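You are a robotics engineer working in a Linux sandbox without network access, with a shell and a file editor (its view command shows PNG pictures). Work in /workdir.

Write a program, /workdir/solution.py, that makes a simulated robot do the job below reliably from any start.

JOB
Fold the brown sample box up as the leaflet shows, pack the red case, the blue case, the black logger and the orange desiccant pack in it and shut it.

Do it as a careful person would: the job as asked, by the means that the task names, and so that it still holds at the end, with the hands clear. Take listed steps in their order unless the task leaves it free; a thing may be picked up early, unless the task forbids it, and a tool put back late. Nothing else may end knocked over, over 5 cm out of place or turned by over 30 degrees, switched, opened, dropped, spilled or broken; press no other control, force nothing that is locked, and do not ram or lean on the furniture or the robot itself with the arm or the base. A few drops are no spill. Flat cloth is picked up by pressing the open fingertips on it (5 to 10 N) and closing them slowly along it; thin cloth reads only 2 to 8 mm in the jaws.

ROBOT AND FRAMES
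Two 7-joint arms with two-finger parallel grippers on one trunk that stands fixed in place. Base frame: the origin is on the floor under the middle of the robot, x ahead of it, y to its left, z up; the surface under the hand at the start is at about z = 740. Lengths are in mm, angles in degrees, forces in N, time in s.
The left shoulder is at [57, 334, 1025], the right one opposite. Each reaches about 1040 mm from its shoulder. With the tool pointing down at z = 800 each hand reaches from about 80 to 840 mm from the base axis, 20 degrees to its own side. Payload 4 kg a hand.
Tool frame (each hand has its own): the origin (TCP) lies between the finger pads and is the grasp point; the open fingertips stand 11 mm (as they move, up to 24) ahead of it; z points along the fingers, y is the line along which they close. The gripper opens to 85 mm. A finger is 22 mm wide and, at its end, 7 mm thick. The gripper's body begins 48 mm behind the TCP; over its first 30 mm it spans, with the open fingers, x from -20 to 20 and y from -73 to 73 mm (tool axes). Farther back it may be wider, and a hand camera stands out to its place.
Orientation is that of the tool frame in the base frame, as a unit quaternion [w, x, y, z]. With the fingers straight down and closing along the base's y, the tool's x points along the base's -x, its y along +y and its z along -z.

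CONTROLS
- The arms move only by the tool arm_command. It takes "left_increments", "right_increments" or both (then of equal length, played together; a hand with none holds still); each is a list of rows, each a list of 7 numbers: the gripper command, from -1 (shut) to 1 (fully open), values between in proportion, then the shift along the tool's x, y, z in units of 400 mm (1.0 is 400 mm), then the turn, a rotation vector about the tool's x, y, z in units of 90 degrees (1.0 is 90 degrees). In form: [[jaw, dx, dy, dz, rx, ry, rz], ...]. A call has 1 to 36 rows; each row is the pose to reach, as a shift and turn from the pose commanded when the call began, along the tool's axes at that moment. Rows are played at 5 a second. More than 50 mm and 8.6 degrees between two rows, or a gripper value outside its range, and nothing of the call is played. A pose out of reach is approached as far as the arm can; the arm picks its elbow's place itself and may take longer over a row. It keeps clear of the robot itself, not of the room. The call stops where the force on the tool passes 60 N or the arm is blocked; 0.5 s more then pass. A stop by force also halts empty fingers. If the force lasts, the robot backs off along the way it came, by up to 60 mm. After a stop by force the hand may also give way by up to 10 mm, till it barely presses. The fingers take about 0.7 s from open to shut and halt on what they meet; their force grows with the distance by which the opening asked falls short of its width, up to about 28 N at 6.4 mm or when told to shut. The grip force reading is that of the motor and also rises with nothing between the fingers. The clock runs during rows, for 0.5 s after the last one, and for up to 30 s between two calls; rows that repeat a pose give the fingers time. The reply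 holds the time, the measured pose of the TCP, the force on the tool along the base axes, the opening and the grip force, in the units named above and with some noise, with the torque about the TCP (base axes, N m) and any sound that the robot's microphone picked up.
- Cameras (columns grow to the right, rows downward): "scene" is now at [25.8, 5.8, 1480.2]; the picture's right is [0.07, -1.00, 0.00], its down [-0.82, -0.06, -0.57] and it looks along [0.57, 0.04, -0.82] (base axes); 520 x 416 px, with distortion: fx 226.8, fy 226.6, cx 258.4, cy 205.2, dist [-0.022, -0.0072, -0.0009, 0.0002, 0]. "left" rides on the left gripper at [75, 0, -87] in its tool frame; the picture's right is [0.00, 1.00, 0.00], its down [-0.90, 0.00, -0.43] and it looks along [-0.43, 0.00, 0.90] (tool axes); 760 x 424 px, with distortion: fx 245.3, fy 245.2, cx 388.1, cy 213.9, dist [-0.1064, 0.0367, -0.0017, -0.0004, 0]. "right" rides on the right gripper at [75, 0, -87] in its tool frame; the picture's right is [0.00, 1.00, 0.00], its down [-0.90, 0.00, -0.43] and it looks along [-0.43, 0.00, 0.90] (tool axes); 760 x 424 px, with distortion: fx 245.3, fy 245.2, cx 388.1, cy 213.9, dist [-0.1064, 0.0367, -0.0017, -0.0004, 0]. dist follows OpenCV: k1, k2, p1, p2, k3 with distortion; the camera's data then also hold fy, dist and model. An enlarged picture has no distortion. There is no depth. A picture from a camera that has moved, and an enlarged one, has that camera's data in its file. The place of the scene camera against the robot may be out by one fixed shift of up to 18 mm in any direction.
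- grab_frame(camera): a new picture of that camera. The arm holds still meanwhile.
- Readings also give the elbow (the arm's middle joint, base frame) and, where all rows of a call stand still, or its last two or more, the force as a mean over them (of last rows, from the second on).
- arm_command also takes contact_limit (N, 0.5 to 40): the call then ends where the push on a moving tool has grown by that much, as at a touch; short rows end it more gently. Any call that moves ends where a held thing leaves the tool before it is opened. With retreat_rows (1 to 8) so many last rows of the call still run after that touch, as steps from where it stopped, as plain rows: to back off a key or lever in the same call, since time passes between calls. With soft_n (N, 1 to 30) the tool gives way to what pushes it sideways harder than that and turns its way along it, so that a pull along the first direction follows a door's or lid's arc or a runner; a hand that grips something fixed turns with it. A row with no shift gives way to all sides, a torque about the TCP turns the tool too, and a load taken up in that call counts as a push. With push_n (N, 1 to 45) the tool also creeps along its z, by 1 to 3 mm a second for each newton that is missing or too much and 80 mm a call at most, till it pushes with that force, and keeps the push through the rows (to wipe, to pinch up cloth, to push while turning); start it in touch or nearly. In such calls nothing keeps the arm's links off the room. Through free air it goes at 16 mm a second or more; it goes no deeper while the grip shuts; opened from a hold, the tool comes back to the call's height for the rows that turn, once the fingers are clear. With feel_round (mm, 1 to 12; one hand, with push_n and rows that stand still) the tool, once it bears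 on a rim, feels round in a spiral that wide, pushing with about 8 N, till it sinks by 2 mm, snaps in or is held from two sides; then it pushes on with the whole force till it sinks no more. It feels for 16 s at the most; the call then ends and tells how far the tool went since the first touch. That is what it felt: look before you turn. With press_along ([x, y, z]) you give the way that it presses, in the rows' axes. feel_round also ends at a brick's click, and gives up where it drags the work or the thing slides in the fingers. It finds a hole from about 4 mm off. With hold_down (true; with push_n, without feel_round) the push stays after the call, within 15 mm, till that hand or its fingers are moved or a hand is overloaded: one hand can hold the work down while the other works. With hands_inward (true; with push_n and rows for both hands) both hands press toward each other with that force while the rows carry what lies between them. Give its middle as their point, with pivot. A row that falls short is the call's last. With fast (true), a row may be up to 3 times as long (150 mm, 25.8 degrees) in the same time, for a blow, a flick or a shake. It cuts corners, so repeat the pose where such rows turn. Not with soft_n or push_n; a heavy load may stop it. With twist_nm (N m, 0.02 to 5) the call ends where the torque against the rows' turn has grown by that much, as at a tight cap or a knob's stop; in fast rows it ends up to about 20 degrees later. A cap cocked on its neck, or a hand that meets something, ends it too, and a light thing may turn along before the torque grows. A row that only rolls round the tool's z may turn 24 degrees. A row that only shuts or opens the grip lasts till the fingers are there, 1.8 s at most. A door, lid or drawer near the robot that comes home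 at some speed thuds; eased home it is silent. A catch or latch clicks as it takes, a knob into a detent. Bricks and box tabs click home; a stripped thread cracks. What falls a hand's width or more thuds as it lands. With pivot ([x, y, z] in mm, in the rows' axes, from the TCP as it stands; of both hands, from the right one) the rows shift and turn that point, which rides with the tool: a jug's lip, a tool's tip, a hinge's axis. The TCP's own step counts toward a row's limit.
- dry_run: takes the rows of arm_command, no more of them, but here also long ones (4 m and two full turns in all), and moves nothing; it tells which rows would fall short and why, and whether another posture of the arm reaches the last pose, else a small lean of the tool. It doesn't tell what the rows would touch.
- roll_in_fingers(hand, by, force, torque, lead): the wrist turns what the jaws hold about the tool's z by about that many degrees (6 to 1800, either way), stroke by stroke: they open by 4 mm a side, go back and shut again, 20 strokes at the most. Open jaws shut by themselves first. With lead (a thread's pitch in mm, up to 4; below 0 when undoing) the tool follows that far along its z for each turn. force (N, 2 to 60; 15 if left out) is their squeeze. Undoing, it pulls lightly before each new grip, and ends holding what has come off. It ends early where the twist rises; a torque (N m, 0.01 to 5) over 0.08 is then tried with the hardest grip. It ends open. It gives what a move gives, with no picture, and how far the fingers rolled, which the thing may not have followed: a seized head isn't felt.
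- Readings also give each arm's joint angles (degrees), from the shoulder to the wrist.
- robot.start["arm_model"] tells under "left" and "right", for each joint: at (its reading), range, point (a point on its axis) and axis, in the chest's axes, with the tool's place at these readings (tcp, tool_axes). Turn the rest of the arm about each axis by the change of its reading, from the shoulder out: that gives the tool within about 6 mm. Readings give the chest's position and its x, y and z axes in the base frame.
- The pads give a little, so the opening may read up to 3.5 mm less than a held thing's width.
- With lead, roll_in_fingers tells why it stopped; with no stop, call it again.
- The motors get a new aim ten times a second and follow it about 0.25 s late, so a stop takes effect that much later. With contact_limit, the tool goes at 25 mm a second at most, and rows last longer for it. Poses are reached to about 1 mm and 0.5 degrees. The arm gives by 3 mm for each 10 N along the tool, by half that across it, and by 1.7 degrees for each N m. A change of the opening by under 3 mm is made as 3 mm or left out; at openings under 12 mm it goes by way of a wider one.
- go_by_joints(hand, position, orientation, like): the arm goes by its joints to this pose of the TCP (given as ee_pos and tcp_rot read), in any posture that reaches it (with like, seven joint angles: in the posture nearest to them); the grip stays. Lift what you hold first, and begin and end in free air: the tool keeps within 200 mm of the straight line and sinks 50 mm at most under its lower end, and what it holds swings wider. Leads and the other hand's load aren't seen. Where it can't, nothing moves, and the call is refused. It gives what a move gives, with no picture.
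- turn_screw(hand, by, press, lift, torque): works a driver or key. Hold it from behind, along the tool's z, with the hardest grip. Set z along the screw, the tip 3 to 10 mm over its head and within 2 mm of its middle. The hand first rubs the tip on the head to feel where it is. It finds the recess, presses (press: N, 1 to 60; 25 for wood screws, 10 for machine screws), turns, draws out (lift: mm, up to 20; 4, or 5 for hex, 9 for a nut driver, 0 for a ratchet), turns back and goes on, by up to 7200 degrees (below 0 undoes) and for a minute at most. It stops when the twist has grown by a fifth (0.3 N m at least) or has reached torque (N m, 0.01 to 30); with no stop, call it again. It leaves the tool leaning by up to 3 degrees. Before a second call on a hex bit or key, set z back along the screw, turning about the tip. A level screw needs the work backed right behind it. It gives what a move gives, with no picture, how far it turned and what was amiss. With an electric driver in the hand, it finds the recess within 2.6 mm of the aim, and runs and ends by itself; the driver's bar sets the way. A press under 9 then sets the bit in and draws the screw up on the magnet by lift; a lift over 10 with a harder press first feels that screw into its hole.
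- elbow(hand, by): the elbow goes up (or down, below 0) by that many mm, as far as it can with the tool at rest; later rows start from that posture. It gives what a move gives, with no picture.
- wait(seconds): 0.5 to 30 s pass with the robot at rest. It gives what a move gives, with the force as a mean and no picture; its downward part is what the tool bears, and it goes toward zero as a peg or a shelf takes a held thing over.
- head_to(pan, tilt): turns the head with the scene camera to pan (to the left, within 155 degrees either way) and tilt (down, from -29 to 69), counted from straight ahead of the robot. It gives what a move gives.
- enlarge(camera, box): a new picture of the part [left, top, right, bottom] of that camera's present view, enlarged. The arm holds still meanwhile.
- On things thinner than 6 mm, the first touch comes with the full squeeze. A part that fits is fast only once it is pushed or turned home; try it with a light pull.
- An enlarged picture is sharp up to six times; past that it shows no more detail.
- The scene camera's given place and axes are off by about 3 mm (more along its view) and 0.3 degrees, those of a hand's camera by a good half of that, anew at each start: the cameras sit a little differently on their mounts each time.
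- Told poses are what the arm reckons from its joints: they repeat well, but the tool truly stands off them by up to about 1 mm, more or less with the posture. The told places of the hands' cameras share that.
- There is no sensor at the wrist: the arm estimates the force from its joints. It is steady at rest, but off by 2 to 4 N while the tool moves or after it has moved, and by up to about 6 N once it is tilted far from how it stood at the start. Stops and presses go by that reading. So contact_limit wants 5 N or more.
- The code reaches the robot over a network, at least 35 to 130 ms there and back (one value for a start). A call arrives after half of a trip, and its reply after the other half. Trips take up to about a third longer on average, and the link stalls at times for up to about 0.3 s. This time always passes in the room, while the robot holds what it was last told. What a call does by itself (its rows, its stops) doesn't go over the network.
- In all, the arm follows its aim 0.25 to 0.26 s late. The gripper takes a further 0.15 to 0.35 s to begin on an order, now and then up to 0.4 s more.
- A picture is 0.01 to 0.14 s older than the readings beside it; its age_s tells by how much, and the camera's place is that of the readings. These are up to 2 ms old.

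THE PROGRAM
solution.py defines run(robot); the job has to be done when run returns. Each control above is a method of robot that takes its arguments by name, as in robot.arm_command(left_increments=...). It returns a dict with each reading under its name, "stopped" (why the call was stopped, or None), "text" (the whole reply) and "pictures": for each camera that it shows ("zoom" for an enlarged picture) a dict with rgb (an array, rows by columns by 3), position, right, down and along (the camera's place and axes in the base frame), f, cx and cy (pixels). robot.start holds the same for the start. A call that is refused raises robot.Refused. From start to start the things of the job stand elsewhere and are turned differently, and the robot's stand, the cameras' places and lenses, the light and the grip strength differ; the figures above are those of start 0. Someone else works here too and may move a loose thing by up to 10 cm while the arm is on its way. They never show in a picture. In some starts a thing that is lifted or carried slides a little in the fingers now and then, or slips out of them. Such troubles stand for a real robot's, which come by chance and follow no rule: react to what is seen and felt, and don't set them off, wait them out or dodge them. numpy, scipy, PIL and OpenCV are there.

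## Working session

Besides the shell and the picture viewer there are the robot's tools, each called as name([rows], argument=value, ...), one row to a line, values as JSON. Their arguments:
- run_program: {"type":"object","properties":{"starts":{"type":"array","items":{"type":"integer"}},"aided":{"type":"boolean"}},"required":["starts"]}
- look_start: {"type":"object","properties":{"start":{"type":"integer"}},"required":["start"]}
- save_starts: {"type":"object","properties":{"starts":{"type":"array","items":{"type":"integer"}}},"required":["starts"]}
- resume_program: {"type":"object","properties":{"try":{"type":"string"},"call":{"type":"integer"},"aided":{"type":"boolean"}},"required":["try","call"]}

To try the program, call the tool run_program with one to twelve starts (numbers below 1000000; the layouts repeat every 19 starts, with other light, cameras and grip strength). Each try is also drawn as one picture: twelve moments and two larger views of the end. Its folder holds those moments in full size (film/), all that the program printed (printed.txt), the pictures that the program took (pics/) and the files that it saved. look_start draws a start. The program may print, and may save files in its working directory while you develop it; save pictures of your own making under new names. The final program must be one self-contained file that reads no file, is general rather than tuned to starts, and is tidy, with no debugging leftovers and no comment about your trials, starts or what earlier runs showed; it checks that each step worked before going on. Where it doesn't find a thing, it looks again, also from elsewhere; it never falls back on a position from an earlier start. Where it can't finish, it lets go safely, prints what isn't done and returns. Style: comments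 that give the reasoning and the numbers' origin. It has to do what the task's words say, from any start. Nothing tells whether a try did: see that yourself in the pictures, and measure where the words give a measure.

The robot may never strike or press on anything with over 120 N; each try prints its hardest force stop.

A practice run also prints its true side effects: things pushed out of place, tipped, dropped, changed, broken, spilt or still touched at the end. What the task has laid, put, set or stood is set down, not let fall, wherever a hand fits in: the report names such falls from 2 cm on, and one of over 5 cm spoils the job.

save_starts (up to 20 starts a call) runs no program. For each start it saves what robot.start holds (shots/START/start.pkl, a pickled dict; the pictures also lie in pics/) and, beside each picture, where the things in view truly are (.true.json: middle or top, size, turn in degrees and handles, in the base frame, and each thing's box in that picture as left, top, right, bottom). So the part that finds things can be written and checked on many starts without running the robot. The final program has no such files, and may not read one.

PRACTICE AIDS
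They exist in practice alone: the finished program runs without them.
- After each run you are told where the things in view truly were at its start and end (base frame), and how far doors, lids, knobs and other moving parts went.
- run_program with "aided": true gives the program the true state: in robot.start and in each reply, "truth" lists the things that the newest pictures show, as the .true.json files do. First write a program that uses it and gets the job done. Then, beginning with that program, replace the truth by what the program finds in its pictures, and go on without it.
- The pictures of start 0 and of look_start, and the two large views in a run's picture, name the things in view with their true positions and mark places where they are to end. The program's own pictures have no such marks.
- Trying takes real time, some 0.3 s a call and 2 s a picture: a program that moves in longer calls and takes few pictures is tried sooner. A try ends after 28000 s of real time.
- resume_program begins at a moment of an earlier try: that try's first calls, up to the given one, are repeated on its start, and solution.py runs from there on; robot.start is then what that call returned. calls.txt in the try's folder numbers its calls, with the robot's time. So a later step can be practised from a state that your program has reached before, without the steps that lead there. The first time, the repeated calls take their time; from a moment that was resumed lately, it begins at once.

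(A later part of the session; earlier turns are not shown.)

run_program(starts=[1935,1929,1943,1944,1953,1955,1946,1942], aided=true)

```text
start 1935: the program ran to its end; ended at 1085 s after 618 calls; force stops 0; side effects: none; picture: runs/091_start1935/film.png
truly, at the start (base frame, mm): brown sample box middle [501.0, -171.0, 741.0], turned 179.0 degrees; red case middle [456.0, 88.0, 755.0], turned -88.0 degrees; brown sample box inside top [501.0, -173.0, 743.0], turned 179.0 degrees; blue case middle [528.0, 87.0, 755.0], turned -95.0 degrees; black logger middle [600.0, 86.0, 754.0], turned -89.0 degrees; orange desiccant pack middle [672.0, 85.0, 755.0], turned -93.0 degrees; brown sample box back wall middle [499.0, -277.0, 741.0], turned to -0.0 degrees (shut 90.0, open 0.0); goods board middle [564.0, 86.0, 743.0], turned -91.0 degrees; brown sample box right side middle [385.0, -169.0, 741.0], turned to 0.0 degrees (shut 90.0, open 0.0); brown sample box left side middle [617.0, -174.0, 741.0], turned to 0.0 degrees (shut 90.0, open 0.0); brown sample box right back ear middle [383.0, -274.0, 741.0], turned to 0.0 degrees (shut 90.0, open 0.0); brown sample box left back ear middle [614.0, -279.0, 741.0], turned to 0.0 degrees (shut 90.0, open 0.0); brown sample box front wall middle [503.0, -65.0, 741.0], turned to -0.0 degrees (shut 90.0, open 0.0); brown sample box lid middle [497.0, -377.0, 741.0], turned to 0.0 degrees (shut 90.0, open 0.0); brown sample box wall top middle [504.0, -38.0, 741.0], turned to -0.0 degrees (shut 90.0, open 0.0); brown sample box inner wall middle [504.0, -11.0, 741.0], turned to 0.0 degrees (shut 90.0, open 0.0)
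truly, at the end (base frame, mm): brown sample box middle [456.0, -108.0, 741.0], turned -179.0 degrees; brown sample box wall top middle [455.0, -30.0, 789.0], turned to 92.3 degrees (shut 90.0, open 0.0); brown sample box back wall middle [457.0, -191.0, 766.0], turned to 87.4 degrees (shut 90.0, open 0.0); goods board middle [564.0, 86.0, 743.0], turned -91.0 degrees; brown sample box front wall middle [455.0, -27.0, 766.0], turned to 89.4 degrees (shut 90.0, open 0.0); brown sample box lid flap middle [455.0, -38.0, 771.0], turned to 87.2 degrees (shut 90.0, open 0.0); brown sample box inner wall middle [455.0, -34.0, 766.0], turned to 86.8 degrees (shut 90.0, open 0.0); brown sample box right back ear middle [392.0, -188.0, 766.0], turned to 89.4 degrees (shut 90.0, open 0.0); brown sample box right front ear middle [392.0, -31.0, 766.0], turned to 89.6 degrees (shut 90.0, open 0.0); brown sample box lid middle [456.0, -116.0, 790.0], turned to 92.4 degrees (shut 90.0, open 0.0); brown sample box left lid wing middle [541.0, -111.0, 771.0], turned to 94.0 degrees (shut 90.0, open 0.0); brown sample box right lid wing middle [370.0, -113.0, 771.0], turned to 93.8 degrees (shut 90.0, open 0.0); brown sample box left side middle [547.0, -107.0, 766.0], turned to 89.5 degrees (shut 90.0, open 0.0); brown sample box right side middle [364.0, -109.0, 766.0], turned to 89.5 degrees (shut 90.0, open 0.0); manifold y valve middle [632.0, 379.0, 785.0], turned 90.0 degrees; leaflet middle [778.0, -212.0, 873.0], turned -91.0 degrees
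truly, parts that move: brown sample box back wall turns from 90 (shut) to 0 (open) degrees: -0 at the start, -1.7 to 90.5 on the way, 87.4 at the end; brown sample box right side turns from 90 (shut) to 0 (open) degrees: 0 at the start, 0 to 152.5 on the way, 89.5 at the end; brown sample box left side turns from 90 (shut) to 0 (open) degrees: 0 at the start, 0 to 146.5 on the way, 89.5 at the end; brown sample box right back ear turns from 90 (shut) to 0 (open) degrees: 0 at the start, -50.8 to 143.1 on the way, 89.4 at the end; brown sample box left back ear turns from 90 (shut) to 0 (open) degrees: 0 at the start, -27.9 to 145.6 on the way, 89.4 at the end; brown sample box front wall turns from 90 (shut) to 0 (open) degrees: -0 at the start, -0.2 to 90.6 on the way, 89.4 at the end; brown sample box lid turns from 90 (shut) to 0 (open) degrees: 0 at the start, -0.3 to 92.4 on the way, 92.4 at the end; brown sample box wall top turns from 90 (shut) to 0 (open) degrees: -0 at the start, -3.2 to 95 on the way, 92.3 at the end
folding the front wall: the left hand was stopped: FAKE
folding the far wing: the right hand was stopped: FAKE
folding the near wing: the right hand was stopped: FAKE
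shutting the lid: the left hand was stopped: FAKE
finished 618

start 1929: the program ran to its end; ended at 441 s after 239 calls; force stops 0; side effects: none; picture: runs/091_start1929/film.png
truly, at the start (base frame, mm): brown sample box middle [445.0, -183.0, 741.0], turned 149.0 degrees; red case middle [432.0, 126.0, 755.0], turned -74.0 degrees; brown sample box inside top [445.0, -184.0, 743.0], turned 149.0 degrees; blue case middle [502.0, 143.0, 755.0], turned -81.0 degrees; black logger middle [572.0, 160.0, 754.0], turned -75.0 degrees; orange desiccant pack middle [642.0, 176.0, 755.0], turned -79.0 degrees; brown sample box front wall middle [499.0, -92.0, 741.0], turned to -0.0 degrees (shut 90.0, open 0.0); brown sample box wall top middle [513.0, -68.0, 741.0], turned to -0.0 degrees (shut 90.0, open 0.0); brown sample box left front ear middle [600.0, -149.0, 741.0], turned to -0.0 degrees (shut 90.0, open 0.0); brown sample box inner wall middle [527.0, -45.0, 741.0], turned to 0.0 degrees (shut 90.0, open 0.0); leaflet middle [739.0, -205.0, 873.0], turned -88.0 degrees; brown sample box left side middle [545.0, -241.0, 741.0], turned to 0.0 degrees (shut 90.0, open 0.0); brown sample box right front ear middle [401.0, -31.0, 741.0], turned to -0.0 degrees (shut 90.0, open 0.0); manifold y valve middle [582.0, 429.0, 785.0], turned 90.0 degrees; goods board middle [537.0, 151.0, 743.0], turned -77.0 degrees; brown sample box right side middle [346.0, -124.0, 741.0], turned to 0.0 degrees (shut 90.0, open 0.0)
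truly, at the end (base frame, mm): brown sample box middle [426.0, -179.0, 741.0], turned 179.0 degrees; red case middle [432.0, 126.0, 755.0], turned -74.0 degrees; brown sample box inside top [426.0, -181.0, 743.0], turned 179.0 degrees; blue case middle [502.0, 143.0, 755.0], turned -81.0 degrees; black logger middle [572.0, 160.0, 754.0], turned -75.0 degrees; orange desiccant pack middle [642.0, 176.0, 755.0], turned -79.0 degrees; brown sample box inner wall middle [429.0, -43.0, 795.0], turned to 28.8 degrees (shut 90.0, open 0.0); brown sample box wall top middle [429.0, -55.0, 771.0], turned to 1.1 degrees (shut 90.0, open 0.0); brown sample box lid middle [421.0, -385.0, 742.0], turned to -0.2 degrees (shut 90.0, open 0.0); brown sample box left front ear middle [494.0, -100.0, 769.0], turned to 85.9 degrees (shut 90.0, open 0.0); brown sample box right front ear middle [364.0, -98.0, 767.0], turned to 86.8 degrees (shut 90.0, open 0.0); brown sample box front wall middle [428.0, -78.0, 755.0], turned to 35.3 degrees (shut 90.0, open 0.0); brown sample box lid flap middle [418.0, -481.0, 742.0], turned to 0.0 degrees (shut 90.0, open 0.0); brown sample box right lid wing middle [315.0, -386.0, 742.0], turned to 0.2 degrees (shut 90.0, open 0.0); brown sample box left lid wing middle [526.0, -391.0, 742.0], turned to 0.1 degrees (shut 90.0, open 0.0); brown sample box right side middle [333.0, -177.0, 766.0], turned to 86.3 degrees (shut 90.0, open 0.0)
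truly, parts that move: brown sample box front wall turns from 90 (shut) to 0 (open) degrees: -0 at the start, -0.2 to 76.8 on the way, 35.3 at the end; brown sample box wall top turns from 90 (shut) to 0 (open) degrees: -0 at the start, -2.3 to 8.5 on the way, 1.1 at the end; brown sample box left front ear turns from 90 (shut) to 0 (open) degrees: -0 at the start, -26.7 to 145.5 on the way, 85.9 at the end; brown sample box inner wall turns from 90 (shut) to 0 (open) degrees: 0 at the start, -0.5 to 55.1 on the way, 28.8 at the end; brown sample box left side turns from 90 (shut) to 0 (open) degrees: 0 at the start, 0 to 145.7 on the way, 82.6 at the end; brown sample box right front ear turns from 90 (shut) to 0 (open) degrees: -0 at the start, -59.8 to 146.5 on the way, 86.8 at the end; brown sample box right side turns from 90 (shut) to 0 (open) degrees: 0 at the start, 0 to 155 on the way, 86.3 at the end; brown sample box back wall turns from 90 (shut) to 0 (open) degrees: -0 at the start, -0 to 1 on the way, 0.1 at the end
folding the front wall: the left hand was stopped: FAKE
folding the front wall: the left hand was stopped: out of reach
Could not raise the front wall: the left hand was stopped: out of reach.
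Could not raise the front wall: the left hand was stopped: out of reach.
FAILED 9 raise the front wall gave up 239

start 1943: the program ran to its end; ended at 1103 s after 657 calls; force stops 0; side effects: none; picture: runs/091_start1943/film.png
truly, at the start (base frame, mm): brown sample box middle [533.0, -80.0, 741.0], turned 157.0 degrees; red case middle [508.0, 195.0, 755.0], turned -79.0 degrees; brown sample box inside top [532.0, -81.0, 743.0], turned 157.0 degrees; blue case middle [579.0, 205.0, 755.0], turned -86.0 degrees; black logger middle [650.0, 215.0, 754.0], turned -80.0 degrees; orange desiccant pack middle [721.0, 226.0, 755.0], turned -84.0 degrees; brown sample box right back ear middle [385.0, -131.0, 741.0], turned to 0.0 degrees (shut 90.0, open 0.0); brown sample box back wall middle [491.0, -177.0, 741.0], turned to -0.0 degrees (shut 90.0, open 0.0); goods board middle [614.0, 210.0, 743.0], turned -82.0 degrees; brown sample box right side middle [426.0, -34.0, 741.0], turned to 0.0 degrees (shut 90.0, open 0.0); brown sample box right lid wing middle [353.0, -231.0, 741.0], turned to 0.0 degrees (shut 90.0, open 0.0); brown sample box lid middle [452.0, -270.0, 741.0], turned to -0.0 degrees (shut 90.0, open 0.0); brown sample box right front ear middle [469.0, 64.0, 741.0], turned to -0.0 degrees (shut 90.0, open 0.0); brown sample box left back ear middle [598.0, -222.0, 741.0], turned to 0.0 degrees (shut 90.0, open 0.0); manifold y valve middle [682.0, 479.0, 785.0], turned 90.0 degrees; brown sample box left side middle [639.0, -125.0, 741.0], turned to 0.0 degrees (shut 90.0, open 0.0)
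truly, at the end (base frame, mm): brown sample box middle [502.0, -55.0, 741.0], turned -175.0 degrees; brown sample box wall top middle [495.0, 24.0, 789.0], turned to 90.8 degrees (shut 90.0, open 0.0); brown sample box back wall middle [509.0, -137.0, 766.0], turned to 87.3 degrees (shut 90.0, open 0.0); goods board middle [614.0, 210.0, 743.0], turned -82.0 degrees; brown sample box front wall middle [495.0, 27.0, 766.0], turned to 89.4 degrees (shut 90.0, open 0.0); brown sample box lid flap middle [496.0, 15.0, 770.0], turned to 87.1 degrees (shut 90.0, open 0.0); brown sample box inner wall middle [496.0, 20.0, 766.0], turned to 88.3 degrees (shut 90.0, open 0.0); brown sample box right front ear middle [433.0, 18.0, 766.0], turned to 89.6 degrees (shut 90.0, open 0.0); brown sample box lid middle [502.0, -62.0, 790.0], turned to 92.4 degrees (shut 90.0, open 0.0); brown sample box left lid wing middle [588.0, -51.0, 771.0], turned to 91.3 degrees (shut 90.0, open 0.0); brown sample box right lid wing middle [416.0, -66.0, 771.0], turned to 92.9 degrees (shut 90.0, open 0.0); brown sample box left side middle [593.0, -47.0, 766.0], turned to 89.3 degrees (shut 90.0, open 0.0); brown sample box right side middle [410.0, -62.0, 766.0], turned to 89.3 degrees (shut 90.0, open 0.0); manifold y valve middle [682.0, 479.0, 785.0], turned 90.0 degrees; leaflet middle [845.0, -112.0, 873.0], turned -80.0 degrees; manifold y valve middle [682.0, 551.0, 785.0], turned 90.0 degrees
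truly, parts that move: brown sample box right back ear turns from 90 (shut) to 0 (open) degrees: 0 at the start, -59.6 to 143.2 on the way, 89.4 at the end; brown sample box back wall turns from 90 (shut) to 0 (open) degrees: -0 at the start, -1.8 to 90.5 on the way, 87.3 at the end; brown sample box right side turns from 90 (shut) to 0 (open) degrees: 0 at the start, 0 to 155 on the way, 89.3 at the end; brown sample box right lid wing turns from 90 (shut) to 0 (open) degrees: 0 at the start, 0 to 159.9 on the way, 92.9 at the end; brown sample box lid turns from 90 (shut) to 0 (open) degrees: -0 at the start, -0.2 to 92.4 on the way, 92.4 at the end; brown sample box right front ear turns from 90 (shut) to 0 (open) degrees: -0 at the start, -59.6 to 143.9 on the way, 89.6 at the end; brown sample box left back ear turns from 90 (shut) to 0 (open) degrees: 0 at the start, -25.1 to 147.9 on the way, 89.4 at the end; brown sample box left side turns from 90 (shut) to 0 (open) degrees: 0 at the start, 0 to 145.2 on the way, 89.3 at the end
folding the far side: the right hand was stopped: FAKE
folding the near wing: the right hand was stopped: FAKE
shutting the lid: the left hand was stopped: FAKE
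finished 657

start 1944: the program ran to its end; ended at 1002 s after 562 calls; force stops 0; side effects: none; picture: runs/091_start1944/film.png
truly, at the start (base frame, mm): brown sample box middle [362.0, -241.0, 741.0], turned -164.0 degrees; red case middle [687.0, 35.0, 755.0], turned 85.0 degrees; brown sample box inside top [363.0, -243.0, 743.0], turned -164.0 degrees; blue case middle [616.0, 44.0, 755.0], turned 78.0 degrees; black logger middle [544.0, 54.0, 754.0], turned 84.0 degrees; orange desiccant pack middle [473.0, 63.0, 755.0], turned 80.0 degrees; leaflet middle [655.0, -294.0, 873.0], turned -89.0 degrees; brown sample box left back ear middle [503.0, -309.0, 741.0], turned to 0.0 degrees (shut 90.0, open 0.0); brown sample box left lid wing middle [522.0, -412.0, 741.0], turned to 0.0 degrees (shut 90.0, open 0.0); brown sample box back wall middle [392.0, -342.0, 741.0], turned to -0.0 degrees (shut 90.0, open 0.0); brown sample box lid middle [420.0, -439.0, 741.0], turned to 0.0 degrees (shut 90.0, open 0.0); goods board middle [580.0, 49.0, 743.0], turned 82.0 degrees; brown sample box left side middle [473.0, -208.0, 741.0], turned to 0.0 degrees (shut 90.0, open 0.0); brown sample box lid flap middle [447.0, -531.0, 741.0], turned to 0.0 degrees (shut 90.0, open 0.0); brown sample box left front ear middle [443.0, -105.0, 741.0], turned to -0.0 degrees (shut 90.0, open 0.0); manifold y valve middle [532.0, 329.0, 785.0], turned 90.0 degrees
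truly, at the end (base frame, mm): brown sample box middle [371.0, -167.0, 741.0], turned 179.0 degrees; brown sample box wall top middle [373.0, -89.0, 789.0], turned to 92.4 degrees (shut 90.0, open 0.0); brown sample box back wall middle [369.0, -250.0, 766.0], turned to 87.4 degrees (shut 90.0, open 0.0); brown sample box front wall middle [373.0, -85.0, 766.0], turned to 89.4 degrees (shut 90.0, open 0.0); brown sample box lid flap middle [373.0, -97.0, 771.0], turned to 87.3 degrees (shut 90.0, open 0.0); brown sample box inner wall middle [373.0, -92.0, 766.0], turned to 86.7 degrees (shut 90.0, open 0.0); brown sample box right back ear middle [304.0, -244.0, 766.0], turned to 89.4 degrees (shut 90.0, open 0.0); brown sample box right front ear middle [310.0, -87.0, 766.0], turned to 89.6 degrees (shut 90.0, open 0.0); brown sample box lid middle [371.0, -174.0, 790.0], turned to 92.3 degrees (shut 90.0, open 0.0); goods board middle [580.0, 49.0, 743.0], turned 82.0 degrees; brown sample box left lid wing middle [456.0, -173.0, 772.0], turned to 96.0 degrees (shut 90.0, open 0.0); brown sample box right lid wing middle [285.0, -169.0, 772.0], turned to 94.6 degrees (shut 90.0, open 0.0); brown sample box left side middle [463.0, -169.0, 766.0], turned to 89.5 degrees (shut 90.0, open 0.0); brown sample box right side middle [279.0, -165.0, 766.0], turned to 89.5 degrees (shut 90.0, open 0.0); leaflet middle [655.0, -294.0, 873.0], turned -89.0 degrees; manifold y valve middle [532.0, 329.0, 785.0], turned 90.0 degrees
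truly, parts that move: brown sample box left back ear turns from 90 (shut) to 0 (open) degrees: 0 at the start, -39.2 to 145.4 on the way, 89.4 at the end; brown sample box left lid wing turns from 90 (shut) to 0 (open) degrees: 0 at the start, 0 to 162.3 on the way, 96 at the end; brown sample box back wall turns from 90 (shut) to 0 (open) degrees: -0 at the start, -1.3 to 90.5 on the way, 87.4 at the end; brown sample box lid turns from 90 (shut) to 0 (open) degrees: 0 at the start, -0.7 to 92.3 on the way, 92.3 at the end; brown sample box left side turns from 90 (shut) to 0 (open) degrees: 0 at the start, 0 to 149.5 on the way, 89.5 at the end; brown sample box lid flap turns from 90 (shut) to 0 (open) degrees: 0 at the start, -2.2 to 101.4 on the way, 87.3 at the end; brown sample box left front ear turns from 90 (shut) to 0 (open) degrees: -0 at the start, -39.3 to 148.9 on the way, 89.6 at the end; brown sample box right lid wing turns from 90 (shut) to 0 (open) degrees: 0 at the start, 0 to 159.6 on the way, 94.6 at the end
folding the front wall: the left hand was stopped: FAKE
folding the near wing: the right hand was stopped: FAKE
finished 562

start 1953: the program ran to its end; ended at 968 s after 539 calls; force stops 0; side effects: none; picture: runs/091_start1953/film.png
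truly, at the start (base frame, mm): brown sample box middle [358.0, -205.0, 741.0], turned 172.0 degrees; red case middle [588.0, 73.0, 755.0], turned 97.0 degrees; brown sample box inside top [358.0, -206.0, 743.0], turned 172.0 degrees; blue case middle [516.0, 68.0, 755.0], turned 90.0 degrees; black logger middle [445.0, 63.0, 754.0], turned 96.0 degrees; orange desiccant pack middle [373.0, 59.0, 755.0], turned 92.0 degrees; leaflet middle [656.0, -283.0, 873.0], turned -104.0 degrees; brown sample box left side middle [473.0, -221.0, 741.0], turned to 0.0 degrees (shut 90.0, open 0.0); brown sample box left back ear middle [458.0, -325.0, 741.0], turned to 0.0 degrees (shut 90.0, open 0.0); brown sample box left front ear middle [487.0, -114.0, 741.0], turned to -0.0 degrees (shut 90.0, open 0.0); brown sample box left lid wing middle [434.0, -427.0, 741.0], turned to 0.0 degrees (shut 90.0, open 0.0); brown sample box back wall middle [343.0, -309.0, 741.0], turned to -0.0 degrees (shut 90.0, open 0.0); goods board middle [480.0, 66.0, 743.0], turned 94.0 degrees; brown sample box front wall middle [373.0, -100.0, 741.0], turned to -0.0 degrees (shut 90.0, open 0.0); brown sample box lid middle [330.0, -409.0, 741.0], turned to 0.0 degrees (shut 90.0, open 0.0); manifold y valve middle [532.0, 329.0, 785.0], turned 90.0 degrees
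truly, at the end (base frame, mm): brown sample box middle [334.0, -181.0, 741.0], turned 180.0 degrees; brown sample box wall top middle [335.0, -102.0, 789.0], turned to 92.4 degrees (shut 90.0, open 0.0); brown sample box back wall middle [334.0, -264.0, 766.0], turned to 87.4 degrees (shut 90.0, open 0.0); brown sample box front wall middle [335.0, -99.0, 766.0], turned to 89.4 degrees (shut 90.0, open 0.0); brown sample box right back ear middle [269.0, -259.0, 766.0], turned to 89.4 degrees (shut 90.0, open 0.0); brown sample box inner wall middle [335.0, -106.0, 766.0], turned to 86.7 degrees (shut 90.0, open 0.0); brown sample box lid flap middle [335.0, -111.0, 769.0], turned to 86.7 degrees (shut 90.0, open 0.0); goods board middle [480.0, 66.0, 743.0], turned 94.0 degrees; brown sample box right front ear middle [272.0, -102.0, 766.0], turned to 89.6 degrees (shut 90.0, open 0.0); brown sample box lid middle [334.0, -188.0, 789.0], turned to 92.9 degrees (shut 90.0, open 0.0); brown sample box left lid wing middle [420.0, -186.0, 771.0], turned to 95.4 degrees (shut 90.0, open 0.0); brown sample box right lid wing middle [249.0, -185.0, 771.0], turned to 94.7 degrees (shut 90.0, open 0.0); brown sample box left side middle [426.0, -182.0, 766.0], turned to 89.5 degrees (shut 90.0, open 0.0); brown sample box right side middle [243.0, -180.0, 766.0], turned to 89.5 degrees (shut 90.0, open 0.0); manifold y valve middle [532.0, 329.0, 785.0], turned 90.0 degrees; leaflet middle [656.0, -283.0, 873.0], turned -104.0 degrees
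truly, parts that move: brown sample box left side turns from 90 (shut) to 0 (open) degrees: 0 at the start, 0 to 147.2 on the way, 89.5 at the end; brown sample box left back ear turns from 90 (shut) to 0 (open) degrees: 0 at the start, -29.6 to 145.7 on the way, 89.4 at the end; brown sample box left front ear turns from 90 (shut) to 0 (open) degrees: -0 at the start, -29.7 to 146.4 on the way, 89.6 at the end; brown sample box left lid wing turns from 90 (shut) to 0 (open) degrees: 0 at the start, 0 to 161.4 on the way, 95.4 at the end; brown sample box back wall turns from 90 (shut) to 0 (open) degrees: -0 at the start, -1.2 to 90.5 on the way, 87.4 at the end; brown sample box front wall turns from 90 (shut) to 0 (open) degrees: -0 at the start, -0.2 to 90.7 on the way, 89.4 at the end; brown sample box lid turns from 90 (shut) to 0 (open) degrees: 0 at the start, -0.3 to 92.9 on the way, 92.9 at the end; brown sample box lid flap turns from 90 (shut) to 0 (open) degrees: 0 at the start, -3.7 to 104.7 on the way, 86.7 at the end
packing the black logger: the black logger slipped out of the fingers
shutting the lid: the right hand was stopped: FAKE
finished 539

start 1955: the program ran to its end; ended at 1041 s after 570 calls; force stops 0; side effects: none; picture: runs/091_start1955/film.png
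truly, at the start (base frame, mm): brown sample box middle [381.0, -164.0, 741.0], turned -169.0 degrees; red case middle [271.0, 187.0, 755.0], turned -80.0 degrees; brown sample box inside top [381.0, -166.0, 743.0], turned -169.0 degrees; blue case middle [342.0, 195.0, 755.0], turned -87.0 degrees; black logger middle [414.0, 203.0, 754.0], turned -81.0 degrees; orange desiccant pack middle [485.0, 212.0, 755.0], turned -85.0 degrees; manifold y valve middle [532.0, 429.0, 785.0], turned 90.0 degrees; brown sample box left side middle [494.0, -143.0, 741.0], turned to 0.0 degrees (shut 90.0, open 0.0); leaflet middle [669.0, -165.0, 873.0], turned -86.0 degrees; brown sample box left front ear middle [474.0, -37.0, 741.0], turned to -0.0 degrees (shut 90.0, open 0.0); brown sample box front wall middle [361.0, -60.0, 741.0], turned to -0.0 degrees (shut 90.0, open 0.0); manifold y valve middle [532.0, 501.0, 785.0], turned 90.0 degrees; brown sample box wall top middle [356.0, -34.0, 741.0], turned to -0.0 degrees (shut 90.0, open 0.0); brown sample box left back ear middle [514.0, -246.0, 741.0], turned to 0.0 degrees (shut 90.0, open 0.0); brown sample box inner wall middle [351.0, -7.0, 741.0], turned to 0.0 degrees (shut 90.0, open 0.0); manifold y valve middle [632.0, 429.0, 785.0], turned 90.0 degrees
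truly, at the end (base frame, mm): brown sample box middle [396.0, -165.0, 741.0], turned 179.0 degrees; brown sample box wall top middle [397.0, -86.0, 789.0], turned to 92.1 degrees (shut 90.0, open 0.0); goods board middle [378.0, 199.0, 743.0], turned -83.0 degrees; brown sample box back wall middle [395.0, -247.0, 766.0], turned to 87.3 degrees (shut 90.0, open 0.0); brown sample box front wall middle [397.0, -83.0, 766.0], turned to 89.4 degrees (shut 90.0, open 0.0); brown sample box lid flap middle [397.0, -94.0, 771.0], turned to 87.2 degrees (shut 90.0, open 0.0); brown sample box inner wall middle [397.0, -90.0, 766.0], turned to 87.0 degrees (shut 90.0, open 0.0); brown sample box right back ear middle [330.0, -242.0, 766.0], turned to 89.4 degrees (shut 90.0, open 0.0); brown sample box right front ear middle [335.0, -85.0, 766.0], turned to 89.6 degrees (shut 90.0, open 0.0); brown sample box lid middle [396.0, -172.0, 790.0], turned to 92.3 degrees (shut 90.0, open 0.0); brown sample box left lid wing middle [481.0, -170.0, 772.0], turned to 95.3 degrees (shut 90.0, open 0.0); brown sample box right lid wing middle [310.0, -167.0, 771.0], turned to 93.3 degrees (shut 90.0, open 0.0); brown sample box left side middle [488.0, -166.0, 766.0], turned to 89.5 degrees (shut 90.0, open 0.0); brown sample box right side middle [304.0, -163.0, 766.0], turned to 89.5 degrees (shut 90.0, open 0.0); leaflet middle [669.0, -165.0, 873.0], turned -86.0 degrees; manifold y valve middle [532.0, 429.0, 785.0], turned 90.0 degrees
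truly, parts that move: brown sample box left side turns from 90 (shut) to 0 (open) degrees: 0 at the start, 0 to 147.3 on the way, 89.5 at the end; brown sample box left front ear turns from 90 (shut) to 0 (open) degrees: -0 at the start, -30.2 to 148.3 on the way, 89.6 at the end; brown sample box front wall turns from 90 (shut) to 0 (open) degrees: -0 at the start, -0.2 to 90.7 on the way, 89.4 at the end; brown sample box wall top turns from 90 (shut) to 0 (open) degrees: -0 at the start, -3.3 to 95 on the way, 92.1 at the end; brown sample box left back ear turns from 90 (shut) to 0 (open) degrees: 0 at the start, -30.1 to 144.4 on the way, 89.4 at the end; brown sample box inner wall turns from 90 (shut) to 0 (open) degrees: 0 at the start, 0 to 125.4 on the way, 87 at the end; brown sample box lid flap turns from 90 (shut) to 0 (open) degrees: 0 at the start, -2.9 to 101.5 on the way, 87.2 at the end; brown sample box right lid wing turns from 90 (shut) to 0 (open) degrees: 0 at the start, 0 to 157.5 on the way, 93.3 at the end
folding the back wall: the right hand was stopped: FAKE
folding the back wall: the right hand was stopped: FAKE
Could not let the lid up: the left hand was stopped: FAKE.
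packing the orange pack: the fingers landed on something by the orange pack
finished 570

start 1946: the program ran to its end; ended at 1043 s after 600 calls; force stops 0; side effects: none; picture: runs/091_start1946/film.png
truly, at the start (base frame, mm): brown sample box middle [491.0, -186.0, 741.0], turned -177.0 degrees; red case middle [558.0, 140.0, 755.0], turned -67.0 degrees; brown sample box inside top [491.0, -188.0, 743.0], turned -177.0 degrees; blue case middle [626.0, 164.0, 755.0], turned -74.0 degrees; black logger middle [693.0, 189.0, 754.0], turned -68.0 degrees; orange desiccant pack middle [761.0, 213.0, 755.0], turned -72.0 degrees; brown sample box back wall middle [497.0, -292.0, 741.0], turned to -0.0 degrees (shut 90.0, open 0.0); brown sample box right side middle [375.0, -193.0, 741.0], turned to 0.0 degrees (shut 90.0, open 0.0); brown sample box left side middle [606.0, -180.0, 741.0], turned to 0.0 degrees (shut 90.0, open 0.0); brown sample box right back ear middle [381.0, -298.0, 741.0], turned to 0.0 degrees (shut 90.0, open 0.0); brown sample box left back ear middle [612.0, -285.0, 741.0], turned to 0.0 degrees (shut 90.0, open 0.0); brown sample box front wall middle [485.0, -80.0, 741.0], turned to -0.0 degrees (shut 90.0, open 0.0); brown sample box lid middle [502.0, -392.0, 741.0], turned to 0.0 degrees (shut 90.0, open 0.0); brown sample box wall top middle [483.0, -53.0, 741.0], turned to -0.0 degrees (shut 90.0, open 0.0); brown sample box right front ear middle [369.0, -85.0, 741.0], turned to -0.0 degrees (shut 90.0, open 0.0); brown sample box left front ear middle [600.0, -72.0, 741.0], turned to -0.0 degrees (shut 90.0, open 0.0)
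truly, at the end (base frame, mm): brown sample box middle [454.0, -110.0, 741.0], turned -179.0 degrees; brown sample box wall top middle [453.0, -31.0, 789.0], turned to 92.2 degrees (shut 90.0, open 0.0); brown sample box back wall middle [455.0, -193.0, 766.0], turned to 87.5 degrees (shut 90.0, open 0.0); brown sample box front wall middle [453.0, -28.0, 766.0], turned to 89.4 degrees (shut 90.0, open 0.0); brown sample box inner wall middle [453.0, -35.0, 766.0], turned to 86.9 degrees (shut 90.0, open 0.0); brown sample box lid flap middle [453.0, -40.0, 766.0], turned to 85.5 degrees (shut 90.0, open 0.0); brown sample box right front ear middle [390.0, -33.0, 766.0], turned to 89.6 degrees (shut 90.0, open 0.0); brown sample box lid middle [454.0, -117.0, 787.0], turned to 94.1 degrees (shut 90.0, open 0.0); goods board middle [660.0, 177.0, 743.0], turned -70.0 degrees; brown sample box left lid wing middle [540.0, -113.0, 769.0], turned to 94.5 degrees (shut 90.0, open 0.0); brown sample box right lid wing middle [368.0, -116.0, 769.0], turned to 94.3 degrees (shut 90.0, open 0.0); brown sample box left side middle [546.0, -108.0, 766.0], turned to 89.5 degrees (shut 90.0, open 0.0); brown sample box right side middle [362.0, -112.0, 766.0], turned to 89.5 degrees (shut 90.0, open 0.0); manifold y valve middle [632.0, 429.0, 785.0], turned 90.0 degrees; leaflet middle [791.0, -184.0, 873.0], turned -78.0 degrees; manifold y valve middle [732.0, 429.0, 785.0], turned 90.0 degrees
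truly, parts that move: brown sample box back wall turns from 90 (shut) to 0 (open) degrees: -0 at the start, -1.6 to 90.5 on the way, 87.5 at the end; brown sample box right side turns from 90 (shut) to 0 (open) degrees: 0 at the start, 0 to 152.9 on the way, 89.5 at the end; brown sample box left side turns from 90 (shut) to 0 (open) degrees: 0 at the start, 0 to 146.6 on the way, 89.5 at the end; brown sample box right back ear turns from 90 (shut) to 0 (open) degrees: 0 at the start, -52.3 to 143.4 on the way, 89.4 at the end; brown sample box left back ear turns from 90 (shut) to 0 (open) degrees: 0 at the start, -27.9 to 145.6 on the way, 89.4 at the end; brown sample box front wall turns from 90 (shut) to 0 (open) degrees: -0 at the start, -0.2 to 90.6 on the way, 89.4 at the end; brown sample box lid turns from 90 (shut) to 0 (open) degrees: 0 at the start, -0.3 to 94.1 on the way, 94.1 at the end; brown sample box wall top turns from 90 (shut) to 0 (open) degrees: -0 at the start, -3.2 to 95 on the way, 92.2 at the end
folding the front wall: the left hand was stopped: FAKE
folding the near wing: the right hand was stopped: FAKE
packing the black logger: the black logger slipped out of the fingers
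shutting the lid: the right hand was stopped: FAKE
finished 600

start 1942: the program ran to its end; ended at 1020 s after 592 calls; force stops 0; side effects: none; picture: runs/091_start1942/film.png
truly, at the start (base frame, mm): brown sample box middle [470.0, -161.0, 741.0], turned -156.0 degrees; red case middle [733.0, 135.0, 755.0], turned 82.0 degrees; brown sample box inside top [470.0, -162.0, 743.0], turned -156.0 degrees; blue case middle [662.0, 148.0, 755.0], turned 75.0 degrees; black logger middle [592.0, 162.0, 754.0], turned 81.0 degrees; orange desiccant pack middle [521.0, 175.0, 755.0], turned 77.0 degrees; brown sample box right side middle [364.0, -207.0, 741.0], turned to 0.0 degrees (shut 90.0, open 0.0); brown sample box front wall middle [427.0, -64.0, 741.0], turned to -0.0 degrees (shut 90.0, open 0.0); brown sample box wall top middle [416.0, -39.0, 741.0], turned to -0.0 degrees (shut 90.0, open 0.0); brown sample box right front ear middle [321.0, -109.0, 741.0], turned to -0.0 degrees (shut 90.0, open 0.0); brown sample box back wall middle [513.0, -257.0, 741.0], turned to -0.0 degrees (shut 90.0, open 0.0); goods board middle [627.0, 155.0, 743.0], turned 79.0 degrees; brown sample box inner wall middle [405.0, -14.0, 741.0], turned to 0.0 degrees (shut 90.0, open 0.0); brown sample box left side middle [575.0, -114.0, 741.0], turned to 0.0 degrees (shut 90.0, open 0.0); manifold y valve middle [632.0, 429.0, 785.0], turned 90.0 degrees; brown sample box right back ear middle [407.0, -304.0, 741.0], turned to 0.0 degrees (shut 90.0, open 0.0)
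truly, at the end (base frame, mm): brown sample box middle [463.0, -92.0, 741.0], turned -179.0 degrees; brown sample box wall top middle [462.0, -14.0, 789.0], turned to 92.5 degrees (shut 90.0, open 0.0); brown sample box back wall middle [465.0, -175.0, 766.0], turned to 87.4 degrees (shut 90.0, open 0.0); brown sample box front wall middle [462.0, -10.0, 766.0], turned to 89.4 degrees (shut 90.0, open 0.0); brown sample box inner wall middle [462.0, -17.0, 766.0], turned to 86.6 degrees (shut 90.0, open 0.0); brown sample box lid flap middle [462.0, -22.0, 769.0], turned to 86.8 degrees (shut 90.0, open 0.0); brown sample box right back ear middle [400.0, -172.0, 766.0], turned to 89.4 degrees (shut 90.0, open 0.0); brown sample box right front ear middle [399.0, -15.0, 766.0], turned to 89.6 degrees (shut 90.0, open 0.0); goods board middle [627.0, 155.0, 743.0], turned 79.0 degrees; brown sample box lid middle [464.0, -99.0, 789.0], turned to 92.8 degrees (shut 90.0, open 0.0); brown sample box left lid wing middle [549.0, -94.0, 771.0], turned to 95.1 degrees (shut 90.0, open 0.0); brown sample box right lid wing middle [378.0, -98.0, 771.0], turned to 95.2 degrees (shut 90.0, open 0.0); brown sample box left side middle [555.0, -90.0, 766.0], turned to 89.5 degrees (shut 90.0, open 0.0); brown sample box right side middle [372.0, -94.0, 766.0], turned to 89.5 degrees (shut 90.0, open 0.0); manifold y valve middle [632.0, 429.0, 785.0], turned 90.0 degrees; leaflet middle [826.0, -167.0, 873.0], turned -95.0 degrees
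truly, parts that move: brown sample box right side turns from 90 (shut) to 0 (open) degrees: 0 at the start, 0 to 154.7 on the way, 89.5 at the end; brown sample box front wall turns from 90 (shut) to 0 (open) degrees: -0 at the start, -0.2 to 90.6 on the way, 89.4 at the end; brown sample box wall top turns from 90 (shut) to 0 (open) degrees: -0 at the start, -2 to 94.7 on the way, 92.5 at the end; brown sample box right front ear turns from 90 (shut) to 0 (open) degrees: -0 at the start, -58.6 to 146.1 on the way, 89.6 at the end; brown sample box back wall turns from 90 (shut) to 0 (open) degrees: -0 at the start, -2.3 to 90.5 on the way, 87.4 at the end; brown sample box inner wall turns from 90 (shut) to 0 (open) degrees: 0 at the start, 0 to 123.9 on the way, 86.6 at the end; brown sample box left side turns from 90 (shut) to 0 (open) degrees: 0 at the start, 0 to 146.5 on the way, 89.5 at the end; brown sample box right back ear turns from 90 (shut) to 0 (open) degrees: 0 at the start, -58.5 to 143.2 on the way, 89.4 at the end
folding the far side: the left hand was stopped: FAKE
folding the front wall: the left hand was stopped: FAKE
folding the back wall: the right hand was stopped: FAKE
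folding the flap: the right hand was stopped: FAKE
finished 592
```

```bash
cd /workdir; grep -hE "FAULT|BUG" runs/091_*/log.txt | cut -c1-110; grep -B4 -A48 -m1 "^FAULT" runs/091_start1929/log.txt | cut -c1-215
```

```text
FAULT 136 1 1 ['rise', 'go', 'fold']
FAULT 207 3 7 ['take', 'pull_front_up', 'raise_front']
FAULT 216 2 2 ['roll_front_in', 'lock_front', 'm']
FAULT 362 12 20 ['crack', 'fold', 'fold_wing']
FAULT 423 1 19 ['lift', 'fold', 'fold_wing']
FAULT 573 6 7 ['tuck_lid_in', 'close', 'shut']
FAULT 115 1 2 ['brace', 'fold', 'fold_side']
FAULT 206 2 3 ['crack', 'pull_front_up', 'raise_front']
FAULT 293 3 4 ['crack', 'pull_back_up', 'raise_back']
FAULT 362 12 12 ['overfold', 'fold', 'fold_flap']
FAULT 150 5 19 ['overfold', 'fold', 'fold_side']
FAULT 418 12 13 ['overfold', 'fold', 'fold_wing']
FAULT 611 1 2 ['tuck_lid_in', 'close', 'shut']
FAULT 170 19 30 ['crack', 'pull_front_up', 'raise_front']
FAULT 353 5 14 ['go', 'crack', 'fold']
FAULT 177 12 22 ['roll_front_in', 'lock_front', 'm']
FAULT 355 4 4 ['crack', 'fold', 'fold_wing']
FAULT 556 3 10 ['go', 'tuck_lid_in', 'close']
FAULT 496 13 30 ['tuck_lid_in', 'close', 'shut']
FAULT 255 2 2 ['crack', 'pull_back_up', 'raise_back']
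FAULT 314 3 5 ['pull_back_up', 'raise_back', 'm']
FAULT 397 1 6 ['go', 'level_tray', 'release_lid']
134 LOOK fold:1147<until:1106 0.5s at [ 426.4 -179.    -0.4] ERR[-0.6 -0.   0.6] n255 r0.39 ns=92/91 nfe=-31/-31 nbe=-31/-31 fs=88/86 ffe=-13/-12 fbe=-12/-12
134 DONE at [ 426.4 -179.    -0.4] ERR[-0.6 -0.   0.6] n255 r0.39 ns=92/91 nfe=-31/-31 nbe=-31/-31 fs=88/86 ffe=-13/-12 fbe=-12/-12
===== 5 fold the far back ear in call 134 t 221.2
136 PLAY L[ 426.1 -161.8  769.4] e[0.  0.  0.6] F[-0.5  1.5  4.2] R[ 559.6 -228.7  850.4] e[ 1.1 -0.2  0.1] F[0.3 1.1 1.4] [ 427. -179.   -1.]
FAULT 136 1 1 ['rise', 'go', 'fold']
136 go:808<fold:1167 R[129.4 -44.6  87.1] e[ 1.1 -0.2  0.1] F[0.3 1.1 1.4] w0/0 hF[-1.  1.  4.] | fbe=-12 ffe=-12 fs=86 nbe=-31 nfe=-31 ns=91
137 go:814<fold:1167 R[ 131.  -106.1    9.3] e[1.1 0.2 0.2] F[-0.2  1.7  1.4] w0/0 hF[-0.  1.  5.] | fbe=-12 ffe=-12 fs=86 nfe=-31 ns=91
138 fold:1168<until:1106 R[ 61.7 -50.8   9.4] e[0.7 0.4 0.4] F[-2.4 -0.4  1.2] w0/0 hF[-0.  2.  5.] | fbe=151 ffe=-12 fs=81 nbe=-31 nfe=-31 ns=91
140 fold:1170<until:1106 R[  62.5 -108.6   75.1] e[0.9 0.5 0.1] F[-0.2  1.  -0.3] w0/0 hF[-0.  2.  5.] | fbe=90 ffe=-12 fs=81 nfe=-31 ns=91
143 LOOK measure:1129<fold:1171 0.4s at [ 424.  -178.1   -1.5] ERR[ 0.  -0.1  0.5] n263 r0.34 ns=95/91 nfe=-32/-31 nbe=-32 fs=83/81 ffe=-13/-12 fbe=92/90
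143 DONE at [ 424.  -178.1   -1.5] ERR[ 0.  -0.1  0.5] n263 r0.34 ns=95/91 nfe=-32/-31 nbe=-32 fs=83/81 ffe=-13/-12 fbe=92/90
===== 6 fold the near back ear in call 143 t 245.0
144 go:808<fold:1167 R[  66.8 -108.7   87.3] e[0.7 0.  0.4] F[-1.4  1.1  0.2] w0/0 hF[-0.  2.  5.] | fbe=90 ffe=-12 fs=81 nfe=-31 ns=91
145 go:814<fold:1167 R[-133.4  -98.9   13.2] e[1.7 0.2 0.2] F[-1.9 -0.1  0.9] w0/0 hF[-0.  1.  5.] | fbe=90 ffe=-12 fs=81 nbe=-30 nfe=-31 ns=91
146 settle:642<go:817 R[-135.   -98.6   13.5] e[0.1 0.6 0.5] F[ 0.3 -1.2  0.1] w0/0 hF[-1.  1.  5.] | fbe=90 ffe=-12 fs=81 nbe=-30 nfe=-31 ns=91
147 fold:1168<until:1106 R[-61.  -50.6  13.3] e[-0.1  0.5  0.3] F[ 0.5 -1.2  1. ] w0/0 hF[0. 2. 4.] | fbe=90 ffe=-12 fs=81 nbe=145 nfe=-31 ns=87
149 fold:1170<until:1106 R[ -61.9 -109.1   75.4] e[-0.2  0.1  0.4] F[-0.8  0.5 -1.3] w0/0 hF[1. 2. 4.] | fbe=90 ffe=-12 fs=81 nbe=86 ns=87
152 LOOK measure:1129<fold:1171 0.4s at [ 424.6 -177.7   -1.2] ERR[-0.4  0.3 -0.2] n240 r0.35 ns=94/87* nfe=-32 nbe=84/86 fs=83/81 ffe=-14/-12 fbe=93/90
152 DONE at [ 424.6 -177.7   -1.2] ERR[-0.4  0.3 -0.2] n240 r0.35 ns=94/87* nfe=-32 nbe=84/86 fs=83/81 ffe=-14/-12 fbe=93/90
===== 7 fold the far front ear in call 152 t 269.5
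153 go:808<park:821 L[  1.1   7.  106.1] e[-0.4 -0.4 -1.5] F[ 1.2 -0.3  0.6] w0/0 | fbe=90 ffe=-12 fs=81 nbe=86 ns=87
154 go:814<park:821 L[ -0.6 229.7 189.3] e[-0.6 -0.3 -0.7] F[-1.  -1.   1.9] w0/0 | fbe=90 fs=81 nbe=86 ns=87
155 go:808<hold:851 R[ -62.8 -109.3   91.1] e[-0.2  0.1 -0.5] F[-1.5 -0.1 -0.4] w0/0 | fbe=90 fs=81 nbe=86 ns=87
156 go:814<hold:851 R[ -0.  -34.8  70.1] e[-0.   0.1  0.1] F[-0.7  1.1  1.5] w0/0 | fbe=90 ffe=-12 fs=81 nbe=86 nfe=-31 ns=87
158 LOOK hold:852<fold:1165 0.1s at [ 424.2 -177.9   -1.3] ERR[-0.8  0.1 -0.3] n255 r0.33 ns=93/87 nfe=-32/-31 nbe=84/86 fs=83/81 ffe=-12/-12 fbe=93/90
159 press:826<hold:854 R[ -0.1 -34.5  14.8] e[-0.   0.4 -0.3] F[-1.5  2.7  1.2] w0/0 | fbe=90 ffe=-12 fs=81 nbe=86 nfe=-31 ns=87
160 press:830<hold:854 R[  0.2 -35.    8.6] e[ 0.2 -0.2 12.5] F[-4.5 -2.2 33.3] w0/0 | fbe=90 ffe=-12 fs=81 nbe=86 nfe=-31 ns=87
162 LOOK hold:856<fold:1165 0.2s at [ 424.3 -177.7   -1.3] ERR[-0.7  0.3 -0.3] n219 r0.32 ns=93/87* nfe=-32/-31 nbe=84/86 fs=83/81 ffe=-11/-12 fbe=93/90
163 go:814<fold:1167 L[131.3 109.7   9.4] e[-0.2 -0.6  0.4] F[1.1 1.  2.1] w0/0 hF[-4. -2. 33.] | fbe=90 ffe=-12 fs=81 nbe=86 ns=87
164 fold:1168<until:1106 L[58.5 47.   9.1] e[-0.5 -0.8  0.1] F[0.2 1.4 1.1] w0/0 hF[-4. -2. 33.] | fbe=90 ffe=146 fs=83 nbe=86 ns=87
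166 fold:1170<until:1106 L[ 57.5 110.2  75. ] e[-0.5 -0.4  0. ] F[0.5 1.4 1.7] w0/0 hF[-4. -2. 33.] | fbe=90 ffe=86 fs=83 nbe=86 ns=87
169 LOOK measure:1129<fold:1171 0.4s at [ 424.6 -177.4   -1.2] ERR[-0.4 -0.4 -0.2] n290 r0.37 ns=89/87 nfe=-32 nbe=84/86 fs=84/83 ffe=84/86 fbe=94/90
169 DONE at [ 424.6 -177.4   -1.2] ERR[-0.4 -0.4 -0.2] n290 r0.37 ns=89/87 nfe=-32 nbe=84/86 fs=84/83 ffe=84/86 fbe=94/90
===== 8 fold the near front ear in call 169 t 303.2
170 go:808<fold:1167 L[ 57.4 110.   86.7] e[-0.4 -0.4 -0.2] F[-0.6  0.3  0.7] w0/0 hF[-3. -2. 33.] | fbe=90 ffe=86 fs=83 nbe=86 ns=87
171 go:814<fold:1167 L[-137.4  102.     9. ] e[-0.2 -0.7  0. ] F[0.7 0.5 2.6] w0/0 hF[-4. -2. 34.] | fbe=90 ffe=86 fs=83 nbe=86 nfe=-31 ns=87
172 fold:1168<until:1106 L[-59.1  47.6   8.8] e[-0.2 -0.1 -0.2] F[1.7 0.3 3.1] w0/0 hF[-4. -2. 34.] | fbe=90 ffe=86 fs=83 nbe=86 nfe=146 ns=86
174 fold:1170<until:1106 L[-58.4 110.8  73.9] e[-0.5  0.2 -1.1] F[ 0.7 -0.3  1.6] w0/0 hF[-4. -2. 34.] | fbe=90 ffe=86 fs=83 nbe=85 nfe=87 ns=86
177 LOOK measure:1129<fold:1171 0.4s at [ 425.  -177.1   -1.2] ERR[-0.  -0.1 -0.2] n269 r0.33 ns=90/86 nfe=84/87 nbe=84/85 fs=84/83 ffe=84/86 fbe=95/90
177 DONE at [ 425.  -177.1   -1.2] ERR[-0.  -0.1 -0.2] n269 r0.33 ns=90/86 nfe=84/87 nbe=84/85 fs=84/83 ffe=84/86 fbe=95/90
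===== 9 raise the front wall call 177 t 327.6
178 brace:867<pull_front_up:1201 R[ -0.1 -35.1   8.7] e[ 1.5  0.2 11.1] F[-2.2 -1.4 28.4] w0/0 | fbe=90 ffe=86 fs=83 nbe=85 nfe=87 ns=86
179 go:808<crack:1019 L[-58.1 109.6  88.7] e[ 0.2 -0.7 -0.5] F[-0.2 -0.2  2.2] w0/0 hF[-2. -2. 29.] | fbe=90 ffe=86 fs=83 nbe=85 nfe=87 ns=86
181 go:814<crack:1019 L[  0.5 180.7  13.8] e[0.4 0.1 0.1] F[-0.2  0.7  1.6] w22/0 hF[-2. -1. 28.] | fbe=90 ffe=86 fs=83 nbe=85 nfe=87 ns=86
182 crack:1023<pull_front_up:1205 L[  0.4 180.    3.5] e[0.4 0.3 3.4] F[-1.1  2.3 10.3] w22/0 hF[-2. -1. 28.] | fbe=90 ffe=86 fs=83 nbe=85 nfe=87 ns=86
183 crack:1032<pull_front_up:1205 L[  0.8 171.4   3.6] e[0.7 1.6 2. ] F[0.3 5.7 5.5] w22/0 hF[-2. -1. 28.] | fbe=90 ffe=86 fs=83 nbe=85 nfe=87 ns=86
184 crack:1032<pull_front_up:1205 L[  0.7 170.8   3.7] e[0.7 4.2 1.6] F[ 0.3 10.   7.1] w23/0 hF[-2. -1. 28.] | fbe=90 ffe=86 fs=83 nbe=85 nfe=87 ns=86
185 crack:1032<pull_front_up:1205 L[  0.7 170.4   3.6] e[0.7 6.2 1.1] F[-1.9 12.8  6.7] w23/0 hF[-2. -1. 28.] | fbe=90 ffe=86 fs=83 nbe=85 nfe=87 ns=86
186 crack:1032<pull_front_up:1205 L[  0.7 170.4   3.7] e[0.7 7.6 1.2] F[-2.3 14.3  7.4] w23/0 hF[-2. -2. 28.] | fbe=90 ffe=86 fs=83 nbe=85 nfe=87 ns=86
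187 crack:1042<pull_front_up:1205 L[  0.6 139.4  38.8] e[ 0.5 -0.4 -0.2] F[0.7 0.2 1.7] w22/0 hF[-2. -3. 29.] | fbe=90 ffe=86 fs=83 nbe=85 nfe=87 ns=86
189 crack:1047<pull_front_up:1205 L[  0.2 186.5  51. ] e[ 0.1 -0.2 -0. ] F[0.9 0.5 1.9] w22/0 hF[-2. -3. 29.] | fbe=90 ffe=86 fs=83 nbe=85 nfe=87 ns=86
192 LOOK measure:1129<pull_front_up:1206 0.4s at [ 425.6 -177.9   -1.3] ERR[-0.4  0.1 -0.3] n275 r0.36 ns=87/86 nfe=84/87 nbe=84/85 fs=84/83 ffe=84/86 fbe=95/90
193 go:808<crack:1019 L[ -1.  187.1  86.8] e[-0.2 -0.3  0.1] F[-0.4  1.3  1.9] w22/0 hF[-2. -3. 28.] | fbe=90 ffe=86 fs=83 nbe=85 nfe=87 ns=86
```

```bash
cd /workdir; sed -n '1,/^class Arms/p' src/d_motion.py; grep -n "def raised" -A6 src/*.py | head -12
```

```text
# ---------------------------------------------------------------- the arms
SHOULDER = {hand: np.array([58, 334 * SIDE[hand], 1025]) for hand in HANDS}
TIP = 24.0          # shut fingertips stand this far ahead of the TCP
WRIST = 334.0       # and this far ahead of the wrist's middle
# Spins run upward from here, so that a swing never meets the end of joint 7.
LEAST_SPIN = {'left': -50, 'right': -320}


def lean(along_u, along_v, spin):
    """Tool axes: fingers down, spun about the vertical, then the wrist leant over.

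    At spin 0 the jaws close along v and the camera is on the robot's side.
    """
    tilt = np.hypot(along_u, along_v)
    over = turn((-along_v, along_u, 0), tilt) if tilt > 1e-9 else np.eye(3)
    return over @ turn((0, 0, 1), spin) @ np.diag([-1., 1, -1])


def lean_of(hand, axes):
    """The inverse of lean()."""
    up = -axes[:, 2]
    over = up[:2] / (norm(up[:2]) + 1e-12) * np.degrees(np.arccos(np.clip(up[2], -1, 1)))
    upright = lean(*over, 0).T @ axes
    spin = -np.degrees(np.arctan2(upright[1, 0], upright[0, 0]))
    return np.r_[over, (spin - LEAST_SPIN[hand]) % 360 + LEAST_SPIN[hand]]


def swing(hand, start, end):
    """Poses from one to another that spin the way round which the wrist allows."""
    a, b = lean_of(hand, start[:3, :3]), lean_of(hand, end[:3, :3])
    shares = np.linspace(0, 1, int(np.abs(b - a).max() / 30) + 2)[1:]
    return [frame(start[:3, 3] + (end - start)[:3, 3] * s, lean(*(a + (b - a) * s))) for s in shares]


def tip_ahead(opening):
    """How far the fingertips stand ahead of the TCP; they swing on 57.5 mm links."""
    return TIP - 57.5 * (.995 - np.sqrt(1 - ((opening / 2 - 5.8) / 57.5) ** 2))


def raised(pose, height):
    """The pose, lifted if need be to this height of the TCP over the table."""
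    return frame((*pose[:2, 3], max(pose[2, 3], TABLE_Z + height)), pose[:3, :3])


class Arms:
src/d_motion.py:40:def raised(pose, height):
src/d_motion.py-41-    """The pose, lifted if need be to this height of the TCP over the table."""
src/d_motion.py-42-    return frame((*pose[:2, 3], max(pose[2, 3], TABLE_Z + height)), pose[:3, :3])
src/d_motion.py-43-
src/d_motion.py-44-
src/d_motion.py-45-class Arms:
src/d_motion.py-46-    """Plays paths of TCP poses, given in the base frame."""
```

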